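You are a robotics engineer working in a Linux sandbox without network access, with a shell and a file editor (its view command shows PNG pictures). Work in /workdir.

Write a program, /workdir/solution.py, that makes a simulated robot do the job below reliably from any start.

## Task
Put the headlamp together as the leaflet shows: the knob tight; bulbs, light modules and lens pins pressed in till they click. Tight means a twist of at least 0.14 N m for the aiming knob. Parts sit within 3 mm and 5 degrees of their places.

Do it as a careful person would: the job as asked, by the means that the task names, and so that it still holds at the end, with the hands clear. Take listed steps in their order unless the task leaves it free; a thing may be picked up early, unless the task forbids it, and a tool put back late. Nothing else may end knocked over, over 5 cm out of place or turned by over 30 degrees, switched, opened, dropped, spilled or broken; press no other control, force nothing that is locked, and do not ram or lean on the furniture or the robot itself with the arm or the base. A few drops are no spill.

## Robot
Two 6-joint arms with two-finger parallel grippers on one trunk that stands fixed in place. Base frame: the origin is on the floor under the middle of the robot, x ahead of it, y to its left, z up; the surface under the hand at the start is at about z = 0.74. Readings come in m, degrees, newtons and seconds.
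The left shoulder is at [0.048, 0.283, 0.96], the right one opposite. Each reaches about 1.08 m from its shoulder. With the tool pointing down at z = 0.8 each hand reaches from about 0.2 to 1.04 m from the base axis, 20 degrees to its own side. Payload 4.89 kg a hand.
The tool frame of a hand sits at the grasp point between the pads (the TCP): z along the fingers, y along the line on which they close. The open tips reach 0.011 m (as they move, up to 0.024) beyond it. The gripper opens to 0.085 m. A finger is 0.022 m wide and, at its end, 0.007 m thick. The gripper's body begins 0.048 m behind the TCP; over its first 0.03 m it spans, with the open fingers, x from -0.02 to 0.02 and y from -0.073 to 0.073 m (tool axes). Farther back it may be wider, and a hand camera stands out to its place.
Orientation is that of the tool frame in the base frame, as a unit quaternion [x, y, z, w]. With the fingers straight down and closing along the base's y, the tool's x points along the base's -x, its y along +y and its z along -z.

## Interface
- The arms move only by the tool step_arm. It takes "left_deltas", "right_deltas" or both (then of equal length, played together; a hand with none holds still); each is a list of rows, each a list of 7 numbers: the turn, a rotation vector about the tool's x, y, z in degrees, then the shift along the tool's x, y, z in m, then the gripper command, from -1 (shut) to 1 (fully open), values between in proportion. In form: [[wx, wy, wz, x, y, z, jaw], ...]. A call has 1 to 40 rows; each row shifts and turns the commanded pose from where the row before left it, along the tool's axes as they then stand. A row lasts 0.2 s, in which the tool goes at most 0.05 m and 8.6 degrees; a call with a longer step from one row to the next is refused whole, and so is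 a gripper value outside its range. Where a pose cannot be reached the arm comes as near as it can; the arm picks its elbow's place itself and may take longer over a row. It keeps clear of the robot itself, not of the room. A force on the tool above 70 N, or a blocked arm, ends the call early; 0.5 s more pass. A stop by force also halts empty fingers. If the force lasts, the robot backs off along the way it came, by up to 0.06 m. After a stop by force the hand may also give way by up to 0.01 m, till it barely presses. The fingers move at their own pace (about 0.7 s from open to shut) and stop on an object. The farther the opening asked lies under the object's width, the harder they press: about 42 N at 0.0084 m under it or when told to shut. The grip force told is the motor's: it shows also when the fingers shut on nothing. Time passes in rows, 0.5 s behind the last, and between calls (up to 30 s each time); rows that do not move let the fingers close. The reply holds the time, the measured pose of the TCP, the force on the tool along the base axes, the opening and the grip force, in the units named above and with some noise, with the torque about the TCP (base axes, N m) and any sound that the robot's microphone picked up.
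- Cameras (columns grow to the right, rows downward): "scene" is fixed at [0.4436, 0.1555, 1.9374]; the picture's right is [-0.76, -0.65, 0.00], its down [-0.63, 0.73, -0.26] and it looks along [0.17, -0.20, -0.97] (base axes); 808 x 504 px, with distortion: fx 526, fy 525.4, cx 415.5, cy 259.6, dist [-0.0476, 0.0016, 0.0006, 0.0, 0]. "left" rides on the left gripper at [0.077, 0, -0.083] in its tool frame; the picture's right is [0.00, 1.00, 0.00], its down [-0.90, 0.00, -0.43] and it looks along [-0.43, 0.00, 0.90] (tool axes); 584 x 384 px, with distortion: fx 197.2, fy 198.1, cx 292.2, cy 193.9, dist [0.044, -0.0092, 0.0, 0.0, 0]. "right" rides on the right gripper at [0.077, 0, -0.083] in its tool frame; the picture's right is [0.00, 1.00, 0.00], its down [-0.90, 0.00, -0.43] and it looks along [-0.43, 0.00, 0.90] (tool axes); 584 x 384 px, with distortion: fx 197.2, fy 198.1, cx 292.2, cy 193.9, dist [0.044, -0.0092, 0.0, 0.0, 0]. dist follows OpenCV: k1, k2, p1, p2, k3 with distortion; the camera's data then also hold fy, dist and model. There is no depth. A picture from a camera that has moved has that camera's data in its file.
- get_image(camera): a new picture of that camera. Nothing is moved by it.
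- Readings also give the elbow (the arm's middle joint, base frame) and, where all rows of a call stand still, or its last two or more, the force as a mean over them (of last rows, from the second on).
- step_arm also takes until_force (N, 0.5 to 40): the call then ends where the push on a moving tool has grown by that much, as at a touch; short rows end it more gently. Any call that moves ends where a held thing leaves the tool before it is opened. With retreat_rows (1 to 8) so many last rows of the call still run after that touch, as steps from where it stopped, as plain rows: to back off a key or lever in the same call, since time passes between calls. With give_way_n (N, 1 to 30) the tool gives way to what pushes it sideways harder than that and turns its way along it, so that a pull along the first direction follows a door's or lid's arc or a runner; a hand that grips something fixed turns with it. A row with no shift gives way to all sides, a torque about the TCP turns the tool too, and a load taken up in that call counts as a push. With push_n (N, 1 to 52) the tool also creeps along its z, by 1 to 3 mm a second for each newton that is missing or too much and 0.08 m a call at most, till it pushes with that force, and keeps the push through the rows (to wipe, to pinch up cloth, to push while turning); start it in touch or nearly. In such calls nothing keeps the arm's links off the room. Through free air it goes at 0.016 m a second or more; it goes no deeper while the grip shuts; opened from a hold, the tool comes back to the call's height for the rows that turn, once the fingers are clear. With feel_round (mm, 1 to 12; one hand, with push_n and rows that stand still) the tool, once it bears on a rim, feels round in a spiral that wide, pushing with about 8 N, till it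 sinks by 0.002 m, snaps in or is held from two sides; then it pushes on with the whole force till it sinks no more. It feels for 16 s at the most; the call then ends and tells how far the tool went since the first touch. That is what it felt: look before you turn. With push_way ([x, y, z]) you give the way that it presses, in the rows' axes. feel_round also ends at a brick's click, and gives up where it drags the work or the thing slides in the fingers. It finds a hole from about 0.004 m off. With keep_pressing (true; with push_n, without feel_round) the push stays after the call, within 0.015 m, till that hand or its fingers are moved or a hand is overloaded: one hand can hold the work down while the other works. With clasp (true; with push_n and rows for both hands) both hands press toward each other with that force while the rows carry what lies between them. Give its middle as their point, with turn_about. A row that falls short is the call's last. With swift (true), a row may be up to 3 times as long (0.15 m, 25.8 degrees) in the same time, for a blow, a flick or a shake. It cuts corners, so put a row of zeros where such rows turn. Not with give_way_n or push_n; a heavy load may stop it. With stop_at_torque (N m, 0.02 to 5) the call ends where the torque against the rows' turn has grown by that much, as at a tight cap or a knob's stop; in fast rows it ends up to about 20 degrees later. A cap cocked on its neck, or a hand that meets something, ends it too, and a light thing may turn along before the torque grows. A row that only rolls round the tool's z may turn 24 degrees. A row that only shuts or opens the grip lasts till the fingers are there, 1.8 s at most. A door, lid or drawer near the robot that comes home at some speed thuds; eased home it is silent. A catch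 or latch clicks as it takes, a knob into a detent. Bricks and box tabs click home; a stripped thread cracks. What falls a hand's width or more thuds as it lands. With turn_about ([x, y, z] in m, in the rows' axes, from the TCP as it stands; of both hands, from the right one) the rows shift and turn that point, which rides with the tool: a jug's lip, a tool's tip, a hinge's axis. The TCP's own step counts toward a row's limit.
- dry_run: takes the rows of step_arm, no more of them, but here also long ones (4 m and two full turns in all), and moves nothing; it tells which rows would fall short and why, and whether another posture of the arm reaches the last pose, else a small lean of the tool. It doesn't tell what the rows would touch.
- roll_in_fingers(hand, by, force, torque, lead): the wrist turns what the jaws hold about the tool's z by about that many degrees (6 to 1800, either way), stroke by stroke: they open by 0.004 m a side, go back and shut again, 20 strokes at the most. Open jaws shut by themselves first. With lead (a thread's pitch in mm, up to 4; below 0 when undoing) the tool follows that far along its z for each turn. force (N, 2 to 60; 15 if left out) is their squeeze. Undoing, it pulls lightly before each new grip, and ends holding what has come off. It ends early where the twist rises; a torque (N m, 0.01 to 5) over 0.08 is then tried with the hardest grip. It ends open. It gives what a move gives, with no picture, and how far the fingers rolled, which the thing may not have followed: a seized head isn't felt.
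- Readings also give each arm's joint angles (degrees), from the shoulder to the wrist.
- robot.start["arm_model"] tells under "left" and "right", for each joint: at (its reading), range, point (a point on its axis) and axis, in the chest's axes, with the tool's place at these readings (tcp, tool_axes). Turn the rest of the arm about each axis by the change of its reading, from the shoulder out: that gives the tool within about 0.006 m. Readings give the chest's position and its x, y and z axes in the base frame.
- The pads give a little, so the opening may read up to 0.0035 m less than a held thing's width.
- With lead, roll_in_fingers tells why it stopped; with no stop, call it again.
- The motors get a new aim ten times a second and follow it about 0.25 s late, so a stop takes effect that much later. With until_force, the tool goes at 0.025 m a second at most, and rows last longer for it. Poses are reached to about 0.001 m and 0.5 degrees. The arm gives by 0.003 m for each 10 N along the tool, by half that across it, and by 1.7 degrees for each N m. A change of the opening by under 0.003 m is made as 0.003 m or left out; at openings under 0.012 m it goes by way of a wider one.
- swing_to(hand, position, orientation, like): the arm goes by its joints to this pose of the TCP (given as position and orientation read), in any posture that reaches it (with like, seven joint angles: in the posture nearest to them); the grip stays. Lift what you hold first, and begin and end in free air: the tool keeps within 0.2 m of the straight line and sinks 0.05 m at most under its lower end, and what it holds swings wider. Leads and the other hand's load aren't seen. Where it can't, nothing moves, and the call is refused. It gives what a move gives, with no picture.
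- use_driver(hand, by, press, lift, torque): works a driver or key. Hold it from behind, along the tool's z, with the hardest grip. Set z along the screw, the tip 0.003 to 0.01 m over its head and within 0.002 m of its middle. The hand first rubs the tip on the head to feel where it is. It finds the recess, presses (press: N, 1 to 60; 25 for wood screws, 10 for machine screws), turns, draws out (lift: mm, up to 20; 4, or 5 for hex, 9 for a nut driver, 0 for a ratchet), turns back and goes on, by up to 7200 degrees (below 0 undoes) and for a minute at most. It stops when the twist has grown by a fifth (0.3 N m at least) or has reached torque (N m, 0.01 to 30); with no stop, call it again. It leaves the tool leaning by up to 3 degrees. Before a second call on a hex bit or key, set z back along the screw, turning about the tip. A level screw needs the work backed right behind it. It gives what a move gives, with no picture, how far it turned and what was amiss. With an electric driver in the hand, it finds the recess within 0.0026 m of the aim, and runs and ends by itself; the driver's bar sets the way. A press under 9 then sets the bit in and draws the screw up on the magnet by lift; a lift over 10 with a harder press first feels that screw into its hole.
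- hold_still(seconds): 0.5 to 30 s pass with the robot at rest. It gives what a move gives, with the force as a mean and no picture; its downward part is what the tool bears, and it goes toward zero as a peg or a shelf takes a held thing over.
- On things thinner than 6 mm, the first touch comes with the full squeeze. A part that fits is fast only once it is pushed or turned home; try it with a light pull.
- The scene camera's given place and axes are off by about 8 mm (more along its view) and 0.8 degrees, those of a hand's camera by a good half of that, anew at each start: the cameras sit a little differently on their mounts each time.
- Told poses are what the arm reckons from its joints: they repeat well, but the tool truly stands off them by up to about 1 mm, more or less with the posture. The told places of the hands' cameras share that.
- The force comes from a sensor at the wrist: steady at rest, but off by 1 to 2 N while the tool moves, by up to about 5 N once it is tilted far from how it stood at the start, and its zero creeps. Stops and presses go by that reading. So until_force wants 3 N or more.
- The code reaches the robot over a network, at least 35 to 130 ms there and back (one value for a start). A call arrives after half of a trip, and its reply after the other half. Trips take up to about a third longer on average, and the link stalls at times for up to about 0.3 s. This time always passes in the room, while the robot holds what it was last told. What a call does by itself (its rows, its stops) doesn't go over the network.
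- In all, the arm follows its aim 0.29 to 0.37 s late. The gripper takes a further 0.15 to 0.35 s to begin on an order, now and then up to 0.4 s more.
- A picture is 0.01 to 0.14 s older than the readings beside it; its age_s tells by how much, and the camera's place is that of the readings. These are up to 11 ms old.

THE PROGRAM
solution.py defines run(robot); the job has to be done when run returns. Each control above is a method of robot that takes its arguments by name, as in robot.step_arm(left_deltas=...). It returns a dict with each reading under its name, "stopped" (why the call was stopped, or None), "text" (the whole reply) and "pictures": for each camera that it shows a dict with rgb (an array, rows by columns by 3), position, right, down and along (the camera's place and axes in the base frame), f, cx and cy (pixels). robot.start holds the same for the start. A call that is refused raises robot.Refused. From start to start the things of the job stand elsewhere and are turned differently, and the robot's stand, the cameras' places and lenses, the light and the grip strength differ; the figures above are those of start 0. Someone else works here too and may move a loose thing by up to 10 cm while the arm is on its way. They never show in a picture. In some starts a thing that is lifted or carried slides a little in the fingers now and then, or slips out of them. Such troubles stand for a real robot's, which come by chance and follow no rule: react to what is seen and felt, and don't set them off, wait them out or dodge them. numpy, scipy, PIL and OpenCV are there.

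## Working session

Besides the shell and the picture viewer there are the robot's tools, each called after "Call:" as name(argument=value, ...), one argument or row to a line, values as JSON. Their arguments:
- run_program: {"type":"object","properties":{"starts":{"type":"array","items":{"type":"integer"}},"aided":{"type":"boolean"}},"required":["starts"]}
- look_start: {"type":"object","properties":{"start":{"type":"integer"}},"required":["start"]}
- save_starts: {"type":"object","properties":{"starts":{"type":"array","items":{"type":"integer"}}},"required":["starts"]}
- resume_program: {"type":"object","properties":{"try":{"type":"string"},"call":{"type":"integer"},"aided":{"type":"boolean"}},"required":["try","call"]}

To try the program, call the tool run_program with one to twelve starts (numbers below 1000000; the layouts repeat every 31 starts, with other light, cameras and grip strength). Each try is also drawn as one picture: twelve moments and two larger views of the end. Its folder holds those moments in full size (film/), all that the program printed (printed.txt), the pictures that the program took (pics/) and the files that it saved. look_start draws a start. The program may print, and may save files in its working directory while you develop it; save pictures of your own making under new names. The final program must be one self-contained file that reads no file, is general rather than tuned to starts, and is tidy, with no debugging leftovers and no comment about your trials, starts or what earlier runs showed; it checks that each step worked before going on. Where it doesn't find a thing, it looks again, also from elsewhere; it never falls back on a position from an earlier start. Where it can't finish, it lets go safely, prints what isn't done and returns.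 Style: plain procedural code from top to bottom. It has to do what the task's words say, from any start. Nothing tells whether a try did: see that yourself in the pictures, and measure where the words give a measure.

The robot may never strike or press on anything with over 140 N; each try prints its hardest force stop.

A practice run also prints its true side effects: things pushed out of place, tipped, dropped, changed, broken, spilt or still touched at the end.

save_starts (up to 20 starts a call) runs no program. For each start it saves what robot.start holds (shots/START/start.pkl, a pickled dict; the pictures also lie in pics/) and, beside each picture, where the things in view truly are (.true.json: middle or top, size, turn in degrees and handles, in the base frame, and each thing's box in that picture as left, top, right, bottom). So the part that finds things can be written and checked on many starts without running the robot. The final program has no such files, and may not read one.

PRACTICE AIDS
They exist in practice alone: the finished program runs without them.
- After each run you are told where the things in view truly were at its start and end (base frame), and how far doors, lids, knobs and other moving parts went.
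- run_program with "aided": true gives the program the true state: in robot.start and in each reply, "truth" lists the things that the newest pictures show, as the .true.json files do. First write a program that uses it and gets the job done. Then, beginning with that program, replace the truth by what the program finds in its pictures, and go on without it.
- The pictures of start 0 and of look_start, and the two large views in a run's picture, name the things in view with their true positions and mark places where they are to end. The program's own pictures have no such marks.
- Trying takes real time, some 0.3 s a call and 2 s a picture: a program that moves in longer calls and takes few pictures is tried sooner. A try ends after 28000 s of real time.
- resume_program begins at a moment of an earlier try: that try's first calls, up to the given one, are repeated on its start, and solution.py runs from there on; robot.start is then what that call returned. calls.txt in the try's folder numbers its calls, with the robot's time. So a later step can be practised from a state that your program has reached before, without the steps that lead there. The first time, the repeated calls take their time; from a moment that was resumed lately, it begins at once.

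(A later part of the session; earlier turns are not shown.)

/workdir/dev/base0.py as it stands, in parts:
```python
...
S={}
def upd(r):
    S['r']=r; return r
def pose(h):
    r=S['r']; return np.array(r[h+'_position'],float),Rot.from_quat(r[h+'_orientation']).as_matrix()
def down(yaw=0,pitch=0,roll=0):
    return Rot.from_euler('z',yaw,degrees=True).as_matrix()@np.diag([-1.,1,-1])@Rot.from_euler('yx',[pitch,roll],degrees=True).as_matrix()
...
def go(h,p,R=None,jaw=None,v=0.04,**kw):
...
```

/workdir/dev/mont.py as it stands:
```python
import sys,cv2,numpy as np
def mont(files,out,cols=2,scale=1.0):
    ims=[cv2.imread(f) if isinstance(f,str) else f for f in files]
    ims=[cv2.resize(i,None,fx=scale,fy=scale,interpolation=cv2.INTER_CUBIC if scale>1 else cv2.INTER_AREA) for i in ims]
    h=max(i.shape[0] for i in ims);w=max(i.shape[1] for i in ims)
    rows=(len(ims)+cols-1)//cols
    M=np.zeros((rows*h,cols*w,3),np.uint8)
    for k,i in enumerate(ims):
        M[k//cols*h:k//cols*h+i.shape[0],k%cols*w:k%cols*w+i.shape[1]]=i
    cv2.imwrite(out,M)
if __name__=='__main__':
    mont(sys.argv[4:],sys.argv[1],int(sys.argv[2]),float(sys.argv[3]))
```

View /workdir/view/a.png

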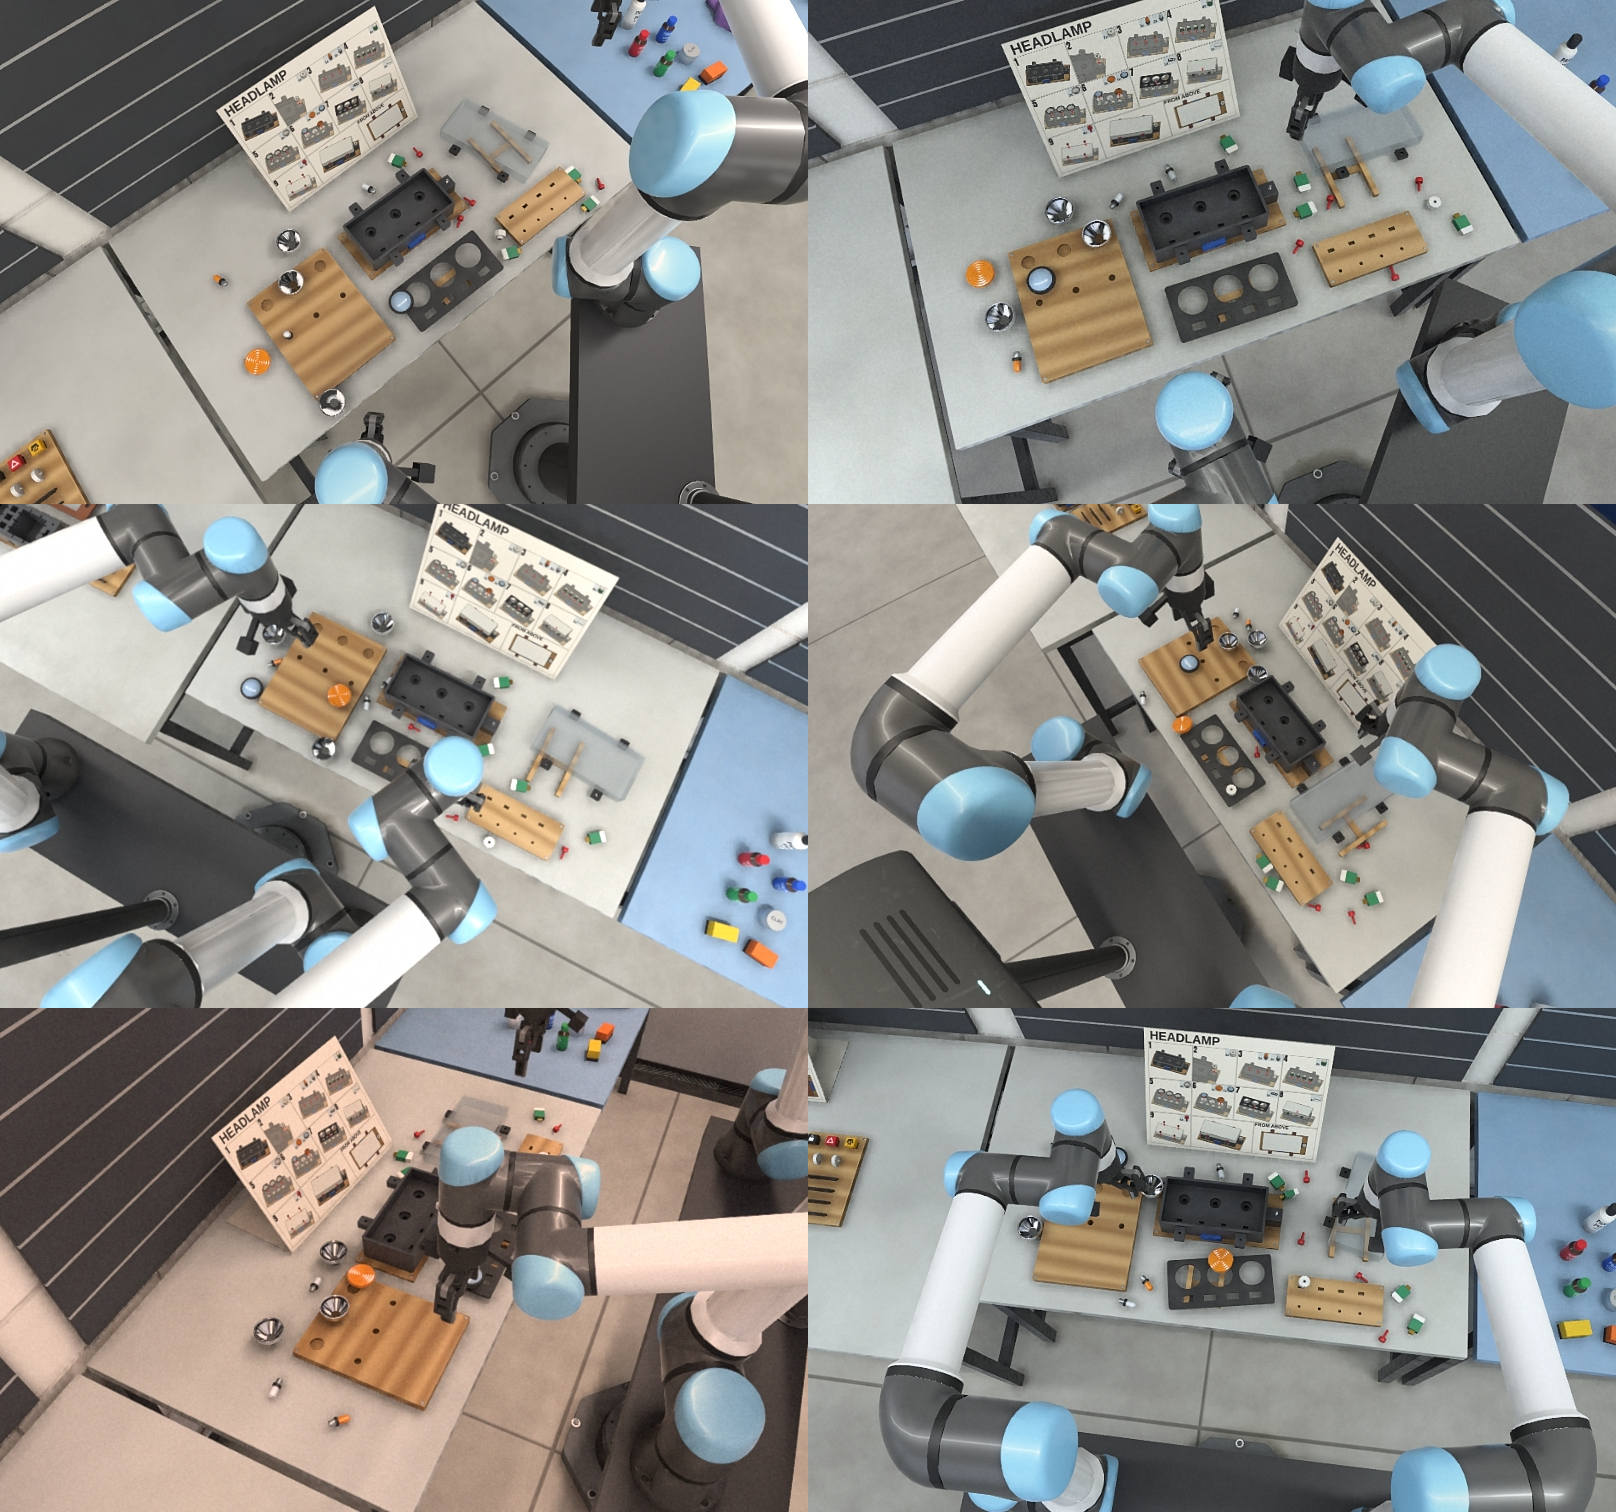

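```bash
cd /workdir
cat > dev/kin.py <<'E'
import numpy as np, cv2, pickle, time
from scipy.spatial.transform import Rotation as Rot
np.set_printoptions(precision=4,suppress=True,linewidth=160)
SIDE={'left':1.0,'right':-1.0}
UP=np.array([0,0,1.])
def ik(hand,p,R):
    s=SIDE[hand]; z=R[:,2]
    W=p-0.242*z-np.array([0.06,0.42*s,0.96])
    rho=np.hypot(W[0],W[1])
    if rho<0.2: return None
    a=np.arctan2(W[1],W[0])+s*np.arcsin(0.134/rho)
    d=np.array([np.cos(a),np.sin(a),0]); n=np.array([-d[1],d[0],0])
    u=np.cross(z,n); nu=np.linalg.norm(u)
    if nu<0.05: return None
    u/=nu
    w=W-0.1*u; x,h=w@d,w[2]; L=np.hypot(x,h)
    c=(L*L-0.425**2-0.392**2)/(2*0.425*0.392)
    if abs(c)>1: return None
    q3=np.arccos(c); q2=np.arctan2(x,h)-np.arctan2(0.392*np.sin(q3),0.425+0.392*c)
    q4=q2+q3+np.arctan2(u[2],u@d)
    q5=np.arccos(-s*z@n)
    q6=s*np.arctan2(R[:,1]@u,-R[:,0]@u)
    return np.degrees([-s*a,q2,q3,q4,q5,q6])
E
python3 - <<'E'
import sys;sys.path.insert(0,'dev')
from kin import *
for s in (0,9,19,30):
    d=pickle.load(open(f'shots/{s}/start.pkl','rb'))
    for h in SIDE:
        print(ik(h,np.array(d[h+'_position']),Rot.from_quat(d[h+'_orientation']).as_matrix()).round(1),d[h+'_joint angles'])
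E
cat > dev/e2.py <<'E'
LOG=[]
def shot(c,tag):
    r=S['robot'].get_image(camera=c)
    p=r['pictures'][c]; p['tag']=tag; p['cam']=c
    p['state']={k:v for k,v in S['r'].items() if k not in('pictures','text','truth')}
    LOG.append(p)
def lookat(h,T,dist,yaw,tilt,tag):
    # camera axis leans by tilt from the vertical, forward
    R=down(yaw,25.5-tilt); along=R@np.array([-.431,0,.902])
    p=np.array(T)-along*dist-R@np.array([.077,0,-.083])
    q=ik(h,p,R)
    if q is None or abs(q[5])>172 or p[2]<0.80 or q[2]<8: print('skip',tag,T,yaw,tilt,q,p); return
    p0,R0=pose(h); z=max(p0[2],p[2],0.93)
    y0=S.get('yaw'+h,0)
    if p0[2]<z-0.01: go(h,[p0[0],p0[1],z])
    if abs(yaw-y0)>100: go(h,[(p0[0]+p[0])/2,(p0[1]+p[1])/2,z],down((yaw+y0)/2))
    if p[2]<z-0.01: go(h,[p[0],p[1],z],R)
    r=go(h,p,R); S['yaw'+h]=yaw
    r=upd(S['robot'].hold_still(seconds=0.5))
    print(tag,ik(h,*pose(h)).round(1),r[h+'_joint angles'])
    shot(h,tag)
def touch(h,x,y,z0,z1,yaw=0):
    p0,_=pose(h)
    go(h,[p0[0],p0[1],0.9]); go(h,[x,y,0.9],down(yaw),jaw=-1); go(h,[x,y,z0],down(yaw))
    r=go(h,[x,y,z1],down(yaw),v=0.002,until_force=4)
    print('TOUCH',x,y,r['text'].split('\n')[0],r[h+'_position'],r[h+'_contact_force'],r['stopped'])
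    r=upd(S['robot'].hold_still(seconds=0.5)); print('  still',r[h+'_position'],r[h+'_contact_force'])
    r=upd(S['robot'].step_arm(**{h+'_deltas':[[0,0,0,0,0,0,-1]]*2})); print('  zero',r[h+'_position'],r[h+'_contact_force'])
    r=upd(S['robot'].step_arm(**{h+'_deltas':[[0,0,0,0,0,-0.01,-1]]})); print('  up10',r[h+'_position'],r[h+'_contact_force'])
def run(robot):
    S['robot']=robot; upd(robot.start)
    go('right',[0.40,-0.65,1.05],down(0)); go('left',[0.40,0.65,1.05],down(0)); shot('scene','scene')
    H=np.array([0.70,0.07,0.77])
    for yaw,tilt,dist,off in [(0,0,.25,(0,0)),(0,0,.18,(0,.06)),(0,0,.18,(0,-.08)),(0,25,.22,(0,0)),(0,45,.28,(0,0)),(-60,10,.22,(0,0)),(-90,0,.2,(0,0)),(-90,30,.24,(0,0)),(-90,0,.18,(0,-.1)),(-150,0,.22,(0,0)),(60,10,.22,(0,0)),(90,0,.2,(0,0)),(90,30,.24,(0,-.06)),(130,0,.22,(0,0))]:
        lookat('left',H+[*off,0],dist,yaw,tilt,'housing')
    for yaw,tilt,dist,off in [(90,0,.2,(0,0)),(0,0,.2,(0,0)),(0,35,.22,(0,0)),(-90,0,.2,(0,0))]:
        lookat('left',np.array([.53,.07,.76])+[*off,0],dist,yaw,tilt,'mask')
    for yaw,tilt,dist,off in [(-90,0,.22,(0,0)),(0,0,.22,(0.04,0)),(0,35,.25,(0,0)),(90,0,.22,(0,0))]:
        lookat('left',np.array([.63,.37,.76])+[*off,0],dist,yaw,tilt,'lboard')
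    go('left',[.6,.4,1.0],down(0));S['yawleft']=0
    lookat('left',[0.98,.07,.85],.4,0,50,'leaflet')
    lookat('left',[0.98,.2,.85],.3,-50,40,'leaflet')
    go('left',[.55,.4,1.0],down(0));S['yawleft']=0
    touch('left',.42,.30,.80,.755)
    touch('left',.55,.37,.81,.77)
    touch('left',.69,.07,.83,.76)
    go('left',[.69,.07,1.0]);go('left',[0.40,0.65,1.05],down(0),jaw=1)
    for yaw,tilt,dist,off in [(0,0,.22,(0,0)),(0,40,.25,(0,0)),(60,10,.22,(0,0)),(90,0,.22,(0,0)),(90,40,.25,(0,0)),(-60,10,.22,(0,0)),(-90,30,.25,(0,0))]:
        lookat('right',np.array([.705,-.255,.77])+[*off,0],dist,yaw,tilt,'lens')
    for yaw,tilt,dist,off in [(-90,0,.2,(0,0)),(0,0,.18,(0,0)),(0,35,.22,(0,0)),(90,0,.2,(0,0))]:
        lookat('right',np.array([.5,-.24,.76])+[*off,0],dist,yaw,tilt,'rboard')
    for yaw,tilt,dist,off in [(90,0,.2,(0,0)),(60,30,.2,(0,-.12)),(0,0,.22,(0,0)),(-60,0,.22,(0,0))]:
        lookat('right',H+[*off,0],dist,yaw,tilt,'housing')
    # look at the other gripper
    go('right',[.55,-.2,1.05],down(0));S['yawright']=0
    go('left',[.55,.3,1.10],down(0)); go('left',[.55,.12,1.10],down(0))
    go('right',[.55,-.12,1.04],down(90,-45))
    for yaw in (0,90):
        for jaw in (1,0,-0.5,-1):
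            go('left',[.55,.12,1.10],down(yaw),jaw=jaw); upd(robot.hold_still(seconds=1.2)); print(jaw,S['r']['left_opening']); shot('right','gripper'); 
            if yaw==0: shot('left','own')
    pickle.dump(LOG,open('log.pkl','wb'))
E
cat dev/kin.py dev/base0.py dev/e2.py > solution.py
```

```text
[ 5.1 12.1 83.3 95.4 90.  -5.1] [5.1, 12.0, 0.0, 83.4, 95.5, 90.0, 5.1]
[ 4.   7.4 90.7 98.1 90.  -4.2] [4.0, 7.4, 0.0, 90.6, 98.0, 90.0, 4.1]
[ 31.   25.1  77.4 102.5  90.  -31. ] [31.0, 25.1, 0.0, 77.3, 102.4, 90.0, 31.0]
[-88.4   1.7  99.8 101.5  90.   88.4] [-88.4, 1.7, 0.0, 99.8, 101.5, 90.0, -88.4]
[ 39.8  22.3  83.  105.2  90.1 -39.8] [39.8, 22.3, 0.0, 83.0, 105.2, 90.0, 39.8]
[-38.7  -0.2 103.7 103.5  90.   38.8] [-38.7, -0.3, 0.0, 103.8, 103.5, 90.0, -38.7]
[-25.3 -23.9 114.2  90.3  90.   25.3] [-25.3, -23.9, 0.0, 114.2, 90.3, 90.0, -25.3]
[ 29.5  22.   71.3  93.3  90.1 -29.5] [29.5, 22.0, 0.0, 71.2, 93.3, 90.0, 29.5]
```

```bash
cd /workdir; sed -i 's/q6=s\*np.arctan2/q6=-s*np.arctan2/' dev/kin.py; sed -i "s/go('right',\[.55,-.12,1.04\],down(90,-45))/go('right',[.55,-.12,1.15],down(90)); go('right',[.55,-.03,1.19],down(90,-65))/" dev/e2.py; cat dev/kin.py dev/base0.py dev/e2.py > solution.py
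```

```text
(no output)
```

Call:
run_program(
  starts=[5],
)

```text
start 5: the program ran to its end; ended at 313 s after 250 calls; force stops 0; side effects: none; picture: runs/005_start5/film.png
truly, at the start (base frame, m): reflector bowl middle [0.552, 0.509, 0.758], turned 137.0 degrees; reflector bowl middle [0.821, 0.336, 0.758], turned -69.0 degrees; reflector bowl middle [0.673, 0.529, 0.758], turned -82.0 degrees; projector lens middle [0.715, 0.222, 0.763], turned -99.0 degrees; amber cover middle [0.474, 0.222, 0.748], turned 130.0 degrees; headlamp mask middle [0.53, 0.07, 0.756], turned -90.0 degrees; polished headlamp lens middle [0.705, -0.255, 0.77], turned -90.0 degrees; white bulb middle [0.651, 0.224, 0.75], turned 44.0 degrees; white bulb middle [0.472, 0.433, 0.748], turned -103.0 degrees; amber bulb middle [0.805, 0.047, 0.748], turned -108.0 degrees; running light module middle [0.449, -0.305, 0.747], turned 174.0 degrees; running light module middle [0.615, 0.068, 0.747], turned -144.0 degrees; running light module middle [0.441, -0.228, 0.747], turned 133.0 degrees; running light module middle [0.447, -0.147, 0.747], turned -97.0 degrees; lens pin middle [0.844, -0.224, 0.748], turned -14.0 degrees; lens pin middle [0.582, -0.129, 0.748], turned -95.0 degrees
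truly, at the end (base frame, m): reflector bowl middle [0.552, 0.509, 0.758], turned 137.0 degrees; reflector bowl middle [0.821, 0.336, 0.758], turned -69.0 degrees; reflector bowl middle [0.673, 0.529, 0.758], turned -82.0 degrees; projector lens middle [0.715, 0.222, 0.763], turned -99.0 degrees; amber cover middle [0.474, 0.222, 0.748], turned 130.0 degrees; headlamp mask middle [0.53, 0.07, 0.756], turned -90.0 degrees; polished headlamp lens middle [0.705, -0.255, 0.77], turned -90.0 degrees; white bulb middle [0.651, 0.224, 0.75], turned 44.0 degrees; white bulb middle [0.472, 0.433, 0.748], turned -103.0 degrees; amber bulb middle [0.805, 0.047, 0.748], turned -108.0 degrees; running light module middle [0.449, -0.305, 0.747], turned 174.0 degrees; running light module middle [0.615, 0.068, 0.747], turned -144.0 degrees; running light module middle [0.441, -0.228, 0.747], turned 133.0 degrees; running light module middle [0.447, -0.147, 0.747], turned -97.0 degrees; lens pin middle [0.844, -0.224, 0.748], turned -14.0 degrees; lens pin middle [0.582, -0.129, 0.748], turned -95.0 degrees
rboard [ 21.6  19.9 113.9 123.8 113.7 -66.6] [21.6, 19.9, 0.0, 113.9, 123.9, 113.7, -66.6]
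right go [ 0.5001 -0.2065  0.93  ] err [ 0.  -0.2 -0.2] 0.11 F [0.1, 0.7, 0.3] t 253.1 []
right go [0.7    0.1036 0.93  ] err [-1.1    0.072 -0.9  ] 0.4 F [0.3, 0.2, 0.1] t 255.9 []
right go [0.7    0.1036 0.8619] err [ 0.5    -0.328   0.5275] 0.42 F [1.0, 0.5, 0.3] t 257.2 []
housing [ 35.8  70.   19.5  73.7 110.4 -51.1] [35.8, 70.0, 0.0, 19.5, 73.7, 110.3, -51.1]
right go [0.7007 0.1031 0.93  ] err [-1.6 -0.7 -0.8] 0.34 F [0.9, 0.7, 0.6] t 259.5 []
right go [ 0.6916 -0.0646  0.93  ] err [1.3068 1.261  1.    ] 0.4 F [-0.3, -0.6, 0.0] t 261.5 []
right go [ 0.6916 -0.0646  0.8664] err [0.3068 0.261  0.6221] 0.22 F [-0.1, -0.8, 0.1] t 262.6 []
housing [ 17.7  37.2  82.8 123.2  86.8 -42.2] [17.6, 37.2, 0.0, 82.7, 123.1, 86.8, -42.2]
skip housing [0.7  0.07 0.77] 0 0 None [0.7336 0.07   0.8819]
right go [ 0.6917 -0.0643  0.93  ] err [-0.1 -0.3  0. ] 0.0 F [0.0, -0.2, -0.3] t 264.8 []
right go [ 0.7043 -0.0117  0.93  ] err [-0.1535  0.3053 -0.4   ] 0.26 F [-0.2, -0.3, -0.1] t 267.1 []
right go [0.7168 0.0409 0.93  ] err [0.2929 0.4107 0.6   ] 0.33 F [-0.7, -0.2, -0.1] t 269.6 []
right go [0.7168 0.0409 0.8819] err [-0.4071  0.0107 -0.3662] 0.46 F [-0.9, -0.7, -0.3] t 270.8 []
housing [ 17.9  48.6  60.9 103.9  65.   76.9] [17.9, 48.6, 0.0, 60.9, 103.9, 65.0, 76.9]
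right go [ 0.55 -0.2   1.05] err [ 0.5 -0.8 -1.2] 0.28 F [0.1, -0.4, 0.1] t 274.4 []
left go [0.55 0.3  1.1 ] err [-0.2 -0.4 -0.3] 0.16 F [-0.4, -0.2, 0.9] t 277.1 []
left go [0.55 0.12 1.1 ] err [-0.9 -0.4 -0.8] 0.16 F [-0.4, 0.1, -0.2] t 278.8 []
right go [ 0.55 -0.12  1.15] err [0.3 0.5 0.1] 0.2 F [0.1, -0.1, -0.2] t 281.9 []
right go [ 0.55 -0.03  1.19] err [ 0.3 -0.9  0.4] 0.21 F [0.0, -3.3, 0.2] t 284.4 []
left go [0.55 0.12 1.1 ] err [0.1 0.1 0.3] 0.11 F [-0.2, 0.2, 0.3] t 285.3 []
1 0.0853
left go [0.55 0.12 1.1 ] err [0.1 0.1 0.4] 0.11 F [-0.3, 0.4, 0.2] t 288.8 []
0 0.0424
left go [0.55 0.12 1.1 ] err [0.1 0.1 0.4] 0.11 F [-0.2, 0.1, -0.1] t 292.2 []
-0.5 0.0216
left go [0.55 0.12 1.1 ] err [-0.1  0.1 -0.7] 0.11 F [-0.4, -0.1, -0.1] t 295.6 []
-1 0.0
left go [0.55 0.12 1.1 ] err [-0.1  0.1  0.9] 0.23 F [-0.1, -0.4, 0.1] t 300.7 []
1 0.0853
left go [0.55 0.12 1.1 ] err [-0.2  0.1 -0.7] 0.23 F [-0.1, -0.1, 0.8] t 304.1 []
0 0.0424
left go [0.55 0.12 1.1 ] err [-0.1  0.   0.3] 0.44 F [-0.1, 0.2, 0.4] t 307.5 []
-0.5 0.0211
left go [0.55 0.12 1.1 ] err [0.4 0.4 0.1] 0.23 F [0.0, 0.0, 0.1] t 310.9 []
-1 0.0
```

```bash
cd /workdir; grep -A3 TOUCH runs/005_start5/printed.txt | cut -c1-220; grep skip runs/005_start5/printed.txt; python3 - <<'E'
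import sys;sys.path.insert(0,'dev')
from kin import *
from mont import mont
L=pickle.load(open('runs/005_start5/log.pkl','rb'))
print([(i,p['tag'],p['cam'][0]) for i,p in enumerate(L)])
for h in ('left','right'):
  print(h)
  for p in [q for q in L if q['cam']==h][:26:3]:
    s=p['state'];R=Rot.from_quat(s[h+'_orientation']).as_matrix()
    print(R.T@(p['position']-s[h+'_position']),R.T@p['along'],R.T@p['right'])
mont([cv2.rotate(p['rgb'][:,:,::-1].copy(),cv2.ROTATE_180)[60:330,130:450] for p in L if p['tag']=='gripper'],'view/a.png',4,1.4)
E
```

```text
TOUCH 0.42 0.3 time_s: 154.4 [0.4204, 0.2994, 0.764] [0.4, -0.5, 0.9] stopped in row 21 (left hand): the force on the tool changed by as much as was asked; the commanded pose now lies on the row's line, as far along as t
  still [0.4204, 0.2994, 0.764] [0.0, -0.5, 0.6]
  zero [0.4204, 0.2994, 0.764] [-0.1, -0.2, 0.4]
  up10 [0.4202, 0.2993, 0.7745] [-0.4, 0.0, -0.2]
--
TOUCH 0.55 0.37 time_s: 165.8 [0.5502, 0.3699, 0.7824] [-0.4, 0.6, 0.9] stopped in row 17 (left hand): the force on the tool changed by as much as was asked; the commanded pose now lies on the row's line, as far along as
  still [0.5502, 0.3699, 0.7824] [0.0, 0.3, 0.8]
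  zero [0.5502, 0.3699, 0.7824] [-0.2, 0.4, 0.5]
  up10 [0.5501, 0.3698, 0.7926] [-0.4, -0.1, -0.4]
--
TOUCH 0.69 0.07 time_s: 179.6 [0.6897, 0.0691, 0.8007] [0.1, 0.2, 1.1] stopped in row 17 (left hand): the force on the tool changed by as much as was asked; the commanded pose now lies on the row's line, as far along as 
  still [0.6896, 0.0691, 0.8007] [0.1, -0.1, 0.8]
  zero [0.6896, 0.0691, 0.8007] [-0.2, 0.1, 0.3]
  up10 [0.6895, 0.069, 0.8104] [-0.3, -0.1, -0.1]
skip housing [0.7  0.07 0.77] 0 0 None [0.7336 0.07   0.8819]
[(0, 'scene', 's'), (1, 'housing', 'l'), (2, 'housing', 'l'), (3, 'housing', 'l'), (4, 'housing', 'l'), (5, 'housing', 'l'), (6, 'housing', 'l'), (7, 'housing', 'l'), (8, 'housing', 'l'), (9, 'housing', 'l'), (10, 'housing', 'l'), (11, 'housing', 'l'), (12, 'housing', 'l'), (13, 'housing', 'l'), (14, 'housing', 'l'), (15, 'mask', 'l'), (16, 'mask', 'l'), (17, 'mask', 'l'), (18, 'mask', 'l'), (19, 'lboard', 'l'), (20, 'lboard', 'l'), (21, 'lboard', 'l'), (22, 'lboard', 'l'), (23, 'leaflet', 'l'), (24, 'leaflet', 'l'), (25, 'lens', 'r'), (26, 'lens', 'r'), (27, 'lens', 'r'), (28, 'lens', 'r'), (29, 'lens', 'r'), (30, 'lens', 'r'), (31, 'lens', 'r'), (32, 'rboard', 'r'), (33, 'rboard', 'r'), (34, 'rboard', 'r'), (35, 'rboard', 'r'), (36, 'housing', 'r'), (37, 'housing', 'r'), (38, 'housing', 'r'), (39, 'gripper', 'r'), (40, 'own', 'l'), (41, 'gripper', 'r'), (42, 'own', 'l'), (43, 'gripper', 'r'), (44, 'own', 'l'), (45, 'gripper', 'r'), (46, 'own', 'l'), (47, 'gripper', 'r'), (48, 'gripper', 'r'), (49, 'gripper', 'r'), (50, 'gripper', 'r')]
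left
[ 0.0768 -0.0009 -0.0833] [-0.4306 -0.0004  0.9026] [-0.0003  1.      0.0003]
[ 0.0767 -0.0012 -0.0836] [-0.4305  0.0004  0.9025] [0.0015 1.     0.0003]
[ 0.0759  0.0002 -0.0836] [-0.4305  0.0007  0.9026] [ 0.0002  1.     -0.0006]
[ 0.0767  0.0011 -0.0834] [-0.4304 -0.0004  0.9026] [-0.001   1.     -0.0001]
[ 0.0779 -0.0002 -0.0834] [-0.4306 -0.0002  0.9026] [-0.0005  1.      0.    ]
[ 0.0764 -0.0008 -0.0835] [-0.4312  0.      0.9023] [-0.  1. -0.]
[ 0.076 -0.    -0.084] [-0.4301  0.0011  0.9028] [ 0.0013  1.     -0.0006]
[ 0.0776 -0.0002 -0.0829] [-0.4305 -0.0001  0.9026] [0.0009 1.     0.0006]
[ 0.0769 -0.0009 -0.0833] [-0.4309 -0.0002  0.9024] [-0.      1.      0.0002]
right
[ 0.0771  0.0003 -0.0833] [-0.4298  0.0006  0.9029] [ 0.0009  1.     -0.0002]
[ 0.0768  0.0002 -0.0833] [-0.431   0.0003  0.9023] [ 0.0001  1.     -0.0003]
[ 0.0771 -0.     -0.0833] [-0.4305  0.0002  0.9026] [0.0016 1.     0.0005]
[ 0.077  -0.0002 -0.0832] [-0.4307  0.0006  0.9026] [0.0014 1.     0.0001]
[ 0.0768 -0.     -0.0834] [-0.4303  0.0003  0.9027] [ 0.      0.9999 -0.0003]
[ 0.0765  0.0002 -0.0828] [-0.4308  0.0004  0.9024] [0.0011 1.     0.0001]
[ 0.0765  0.0002 -0.0828] [-0.4308  0.0004  0.9024] [0.0011 1.     0.0001]
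[ 0.0765  0.0002 -0.0828] [-0.4308  0.0005  0.9024] [0.0011 1.     0.0001]
```

View /workdir/view/a.png

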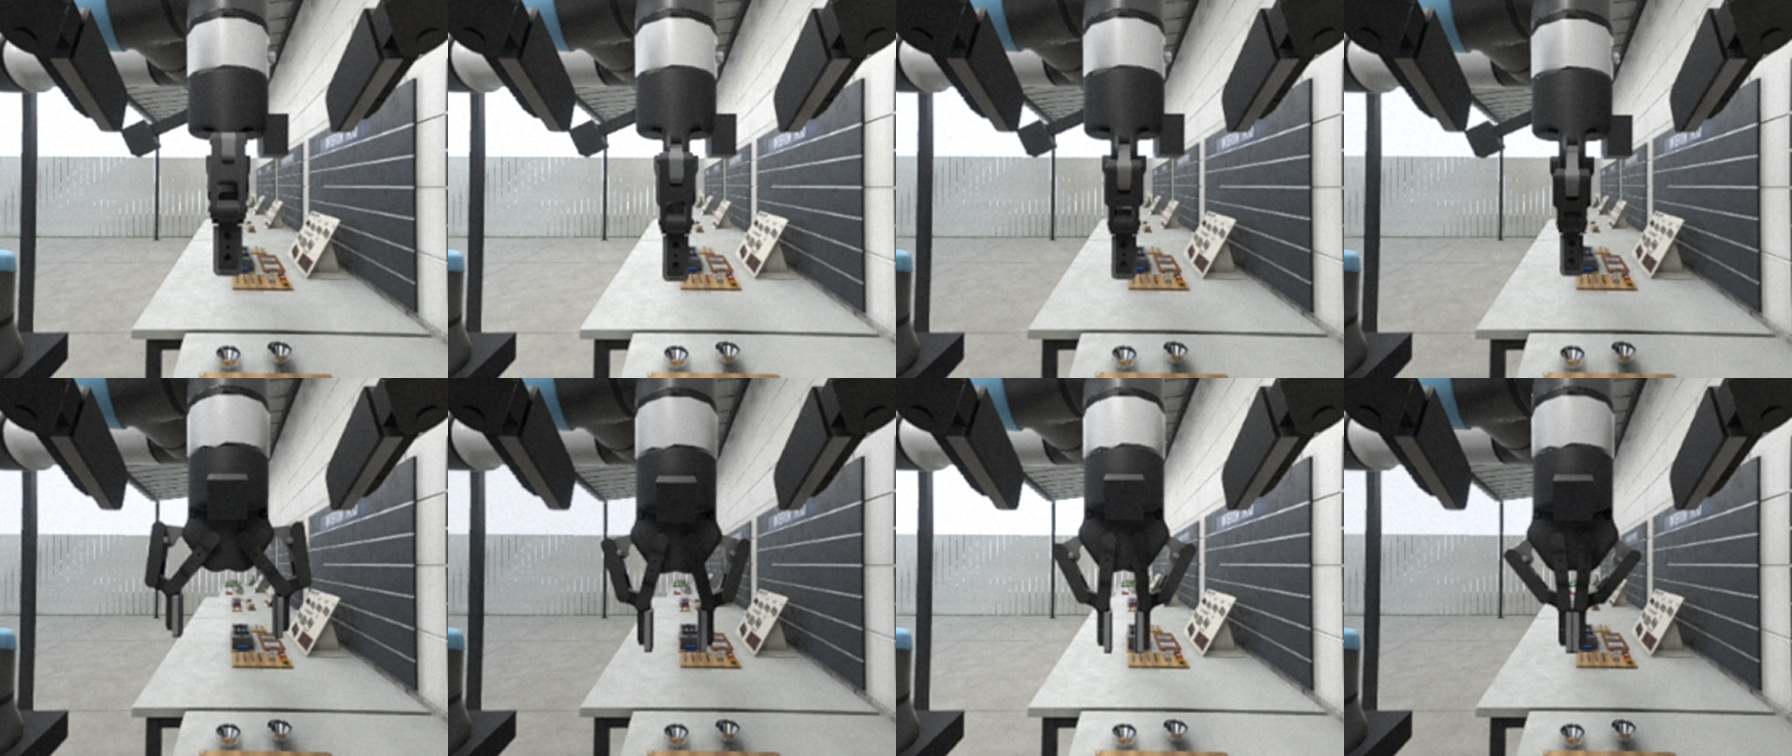

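```bash
cd /workdir; grep TOUCH runs/005_start5/printed.txt | head -1; cat > dev/cam.py <<'E'
from kin import *
from scipy.optimize import least_squares
def camera(p,corr=np.zeros(6),mode=0):
    R=np.array([p['right'],p['down'],p['along']],float).T
    u,_,vt=np.linalg.svd(R); R=u@vt
    c=np.array(p['position'],float)
    if mode==1:
        s=p['state'];h=p['cam']; T=R@MOUNT.T
        c=np.array(s[h+'_position'])+T@[.077,0,-.0833]
    return dict(R=R@Rot.from_rotvec(corr[:3]).as_matrix(),c=c+R@corr[3:],f=np.array([p['f'],p['fy']]),o=np.array([p['cx'],p['cy']]),k=p['dist'],rgb=p['rgb'])
a=np.arcsin(.4305)
MOUNT=np.array([[0,1,0],[-np.cos(a),0,-np.sin(a)],[-np.sin(a),0,np.cos(a)]]).T
def project(v,P):
    q=(P-v['c'])@v['R']; xy=q[...,:2]/np.maximum(q[...,2:],1e-3)
    r2=np.minimum((xy**2).sum(-1,keepdims=True),4.0);k=v['k'];x,y=xy[...,:1],xy[...,1:]
    d=xy*(1+k[0]*r2+k[1]*r2**2)+np.concatenate([2*k[2]*x*y+k[3]*(r2+2*x*x),k[2]*(r2+2*y*y)+2*k[3]*x*y],-1)
    return d*v['f']+v['o']
def rays(v,uv):
    K=np.array([[v['f'][0],0,v['o'][0]],[0,v['f'][1],v['o'][1]],[0,0,1]])
    xy=cv2.undistortPoints(np.array(uv,float).reshape(-1,1,2),K,np.array(v['k'],float)).reshape(-1,2)
    d=np.c_[xy,np.ones(len(xy))]@v['R'].T
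    return d/np.linalg.norm(d,axis=1,keepdims=True)
def ortho(v,c,half,z,res=0.0005,yaw=0):
    # picture: up = +x, left = +y
    X,Y=np.meshgrid(np.arange(half[0],-half[0],-res),np.arange(half[1],-half[1],-res),indexing='ij')
    cs,sn=np.cos(np.radians(yaw)),np.sin(np.radians(yaw))
    uv=project(v,np.stack([c[0]+cs*X-sn*Y,c[1]+sn*X+cs*Y,X*0+z],-1)).astype(np.float32)
    return cv2.remap(v['rgb'],uv[...,0],uv[...,1],cv2.INTER_CUBIC)
E
cat > dev/ba.py <<'E'
from cam import *
import sys
L=pickle.load(open(sys.argv[1],'rb'))
res={}
for h in('left','right'):
    P=[p for p in L if p['cam']==h and p['tag'] not in('own','gripper')]
    sift=cv2.SIFT_create(contrastThreshold=0.01)
    F=[]
    for p in P:
        g=cv2.resize(cv2.cvtColor(p['rgb'],cv2.COLOR_RGB2GRAY),None,fx=2,fy=2,interpolation=cv2.INTER_CUBIC)
        m=np.zeros_like(g);m[:460]=255
        k,d=sift.detectAndCompute(g,m); F.append((np.array([x.pt for x in k])/2-0.25-0.125,d))
    M=[]
    for i in range(len(P)):
        for j in range(i):
            ms=cv2.BFMatcher().knnMatch(F[i][1],F[j][1],k=2)
            g=[(a.queryIdx,a.trainIdx) for a,b in ms if a.distance<0.7*b.distance]
            if len(g)>3: g=np.array(g);M.append((i,j,F[i][0][g[:,0]],F[j][0][g[:,1]]))
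    for mode in(0,1):
        def r(x):
            V=[camera(p,x,mode) for p in P];o=[]
            for i,j,a,b in M:
                da,db=rays(V[i],a),rays(V[j],b);n=np.cross(da,db);n/=np.linalg.norm(n,axis=1,keepdims=True)+1e-9
                o.append(n@(V[i]['c']-V[j]['c'])*1000)
            return np.concatenate(o)
        x=np.zeros(6)
        for sc in(3,1,.5): x=least_squares(r,x,loss='cauchy',f_scale=sc,x_scale=.001,diff_step=None).x
        e=r(x);print(h,mode,np.degrees(x[:3]),x[3:]*1000,len(e),np.median(abs(e)),(abs(e)<.5).mean())
        res[h,mode]=x
pickle.dump(res,open('dev/corr5.pkl','wb'))
E
cd dev; time python3 ba.py ../runs/005_start5/log.pkl
```

```text
TOUCH 0.42 0.3 time_s: 154.4 [0.4204, 0.2994, 0.764] [0.4, -0.5, 0.9] stopped in row 21 (left hand): the force on the tool changed by as much as was asked; the commanded pose now lies on the row's line, as far along as the tool got
left 0 [-0.4977  0.0725  0.2462] [ 4.7373  2.2078 -1.4616] 9080 12.578919461210152 0.19768722466960353
left 1 [-0.4511  0.0914  0.2572] [ 4.6768  2.4877 -0.9522] 9080 12.420470903584079 0.18975770925110133
right 0 [-0.0953  0.1802 -0.0757] [0.1959 1.1723 1.7891] 2416 60.11916054780541 0.1254139072847682
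right 1 [-0.0935  0.1804 -0.0861] [0.255  1.218  1.7461] 2416 60.212288594573266 0.12748344370860928Traceback (most recent call last):
  File "/workdir/dev/ba.py", line 30, in <module>
    pickle.dump(res,open('dev/corr5.pkl','wb'))
                    ~~~~^^^^^^^^^^^^^^^^^^^^^^
FileNotFoundError: [Errno 2] No such file or directory: 'dev/corr5.pkl'

real	0m20.895s
user	0m33.886s
sys	0m0.733s
```

```bash
cd /workdir/dev; cat > t1.py <<'E'
from cam import *
from mont import mont
L=pickle.load(open('../runs/005_start5/log.pkl','rb'))
C={'left':np.r_[np.radians([-.49,.07,.25]),.0047,.0022,-.0014],'right':np.r_[np.radians([-.095,.18,-.08]),.0002,.0012,.0018]}
def grid(im,c,half,res):
    im=(255*(im/255.)**0.6).astype(np.uint8)[:,:,::-1].copy()
    for k in range(-30,31):
        v=k*0.01
        r=int(round((half[0]-v)/res)); q=int(round((half[1]-v)/res))
        for e in (0,im.shape[1]-8): cv2.line(im,(e,r),(e+8,r),(0,0,255),1)
        for e in (0,im.shape[0]-8): cv2.line(im,(q,e),(q,e+8),(0,0,255),1)
        if k%2==0:
            cv2.putText(im,str(k*10),(10,r+4),0,.35,(255,255,0));cv2.putText(im,str(k*10),(q-10,20),0,.35,(255,255,0))
    return im
if __name__=='__main__':
    c=(.705,.07);half=(.11,.18);res=.0004
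    ims=[]
    for z in(.7767,.81):
        for ids in ([1],[7,12]):
            ims.append(grid(np.mean([ortho(camera(L[i],C[L[i]['cam']]),c,half,z,res) for i in ids],0),c,half,res))
    mont(ims,'../view/a.png',2)
E
python3 t1.py
```

```text
(no output)
```

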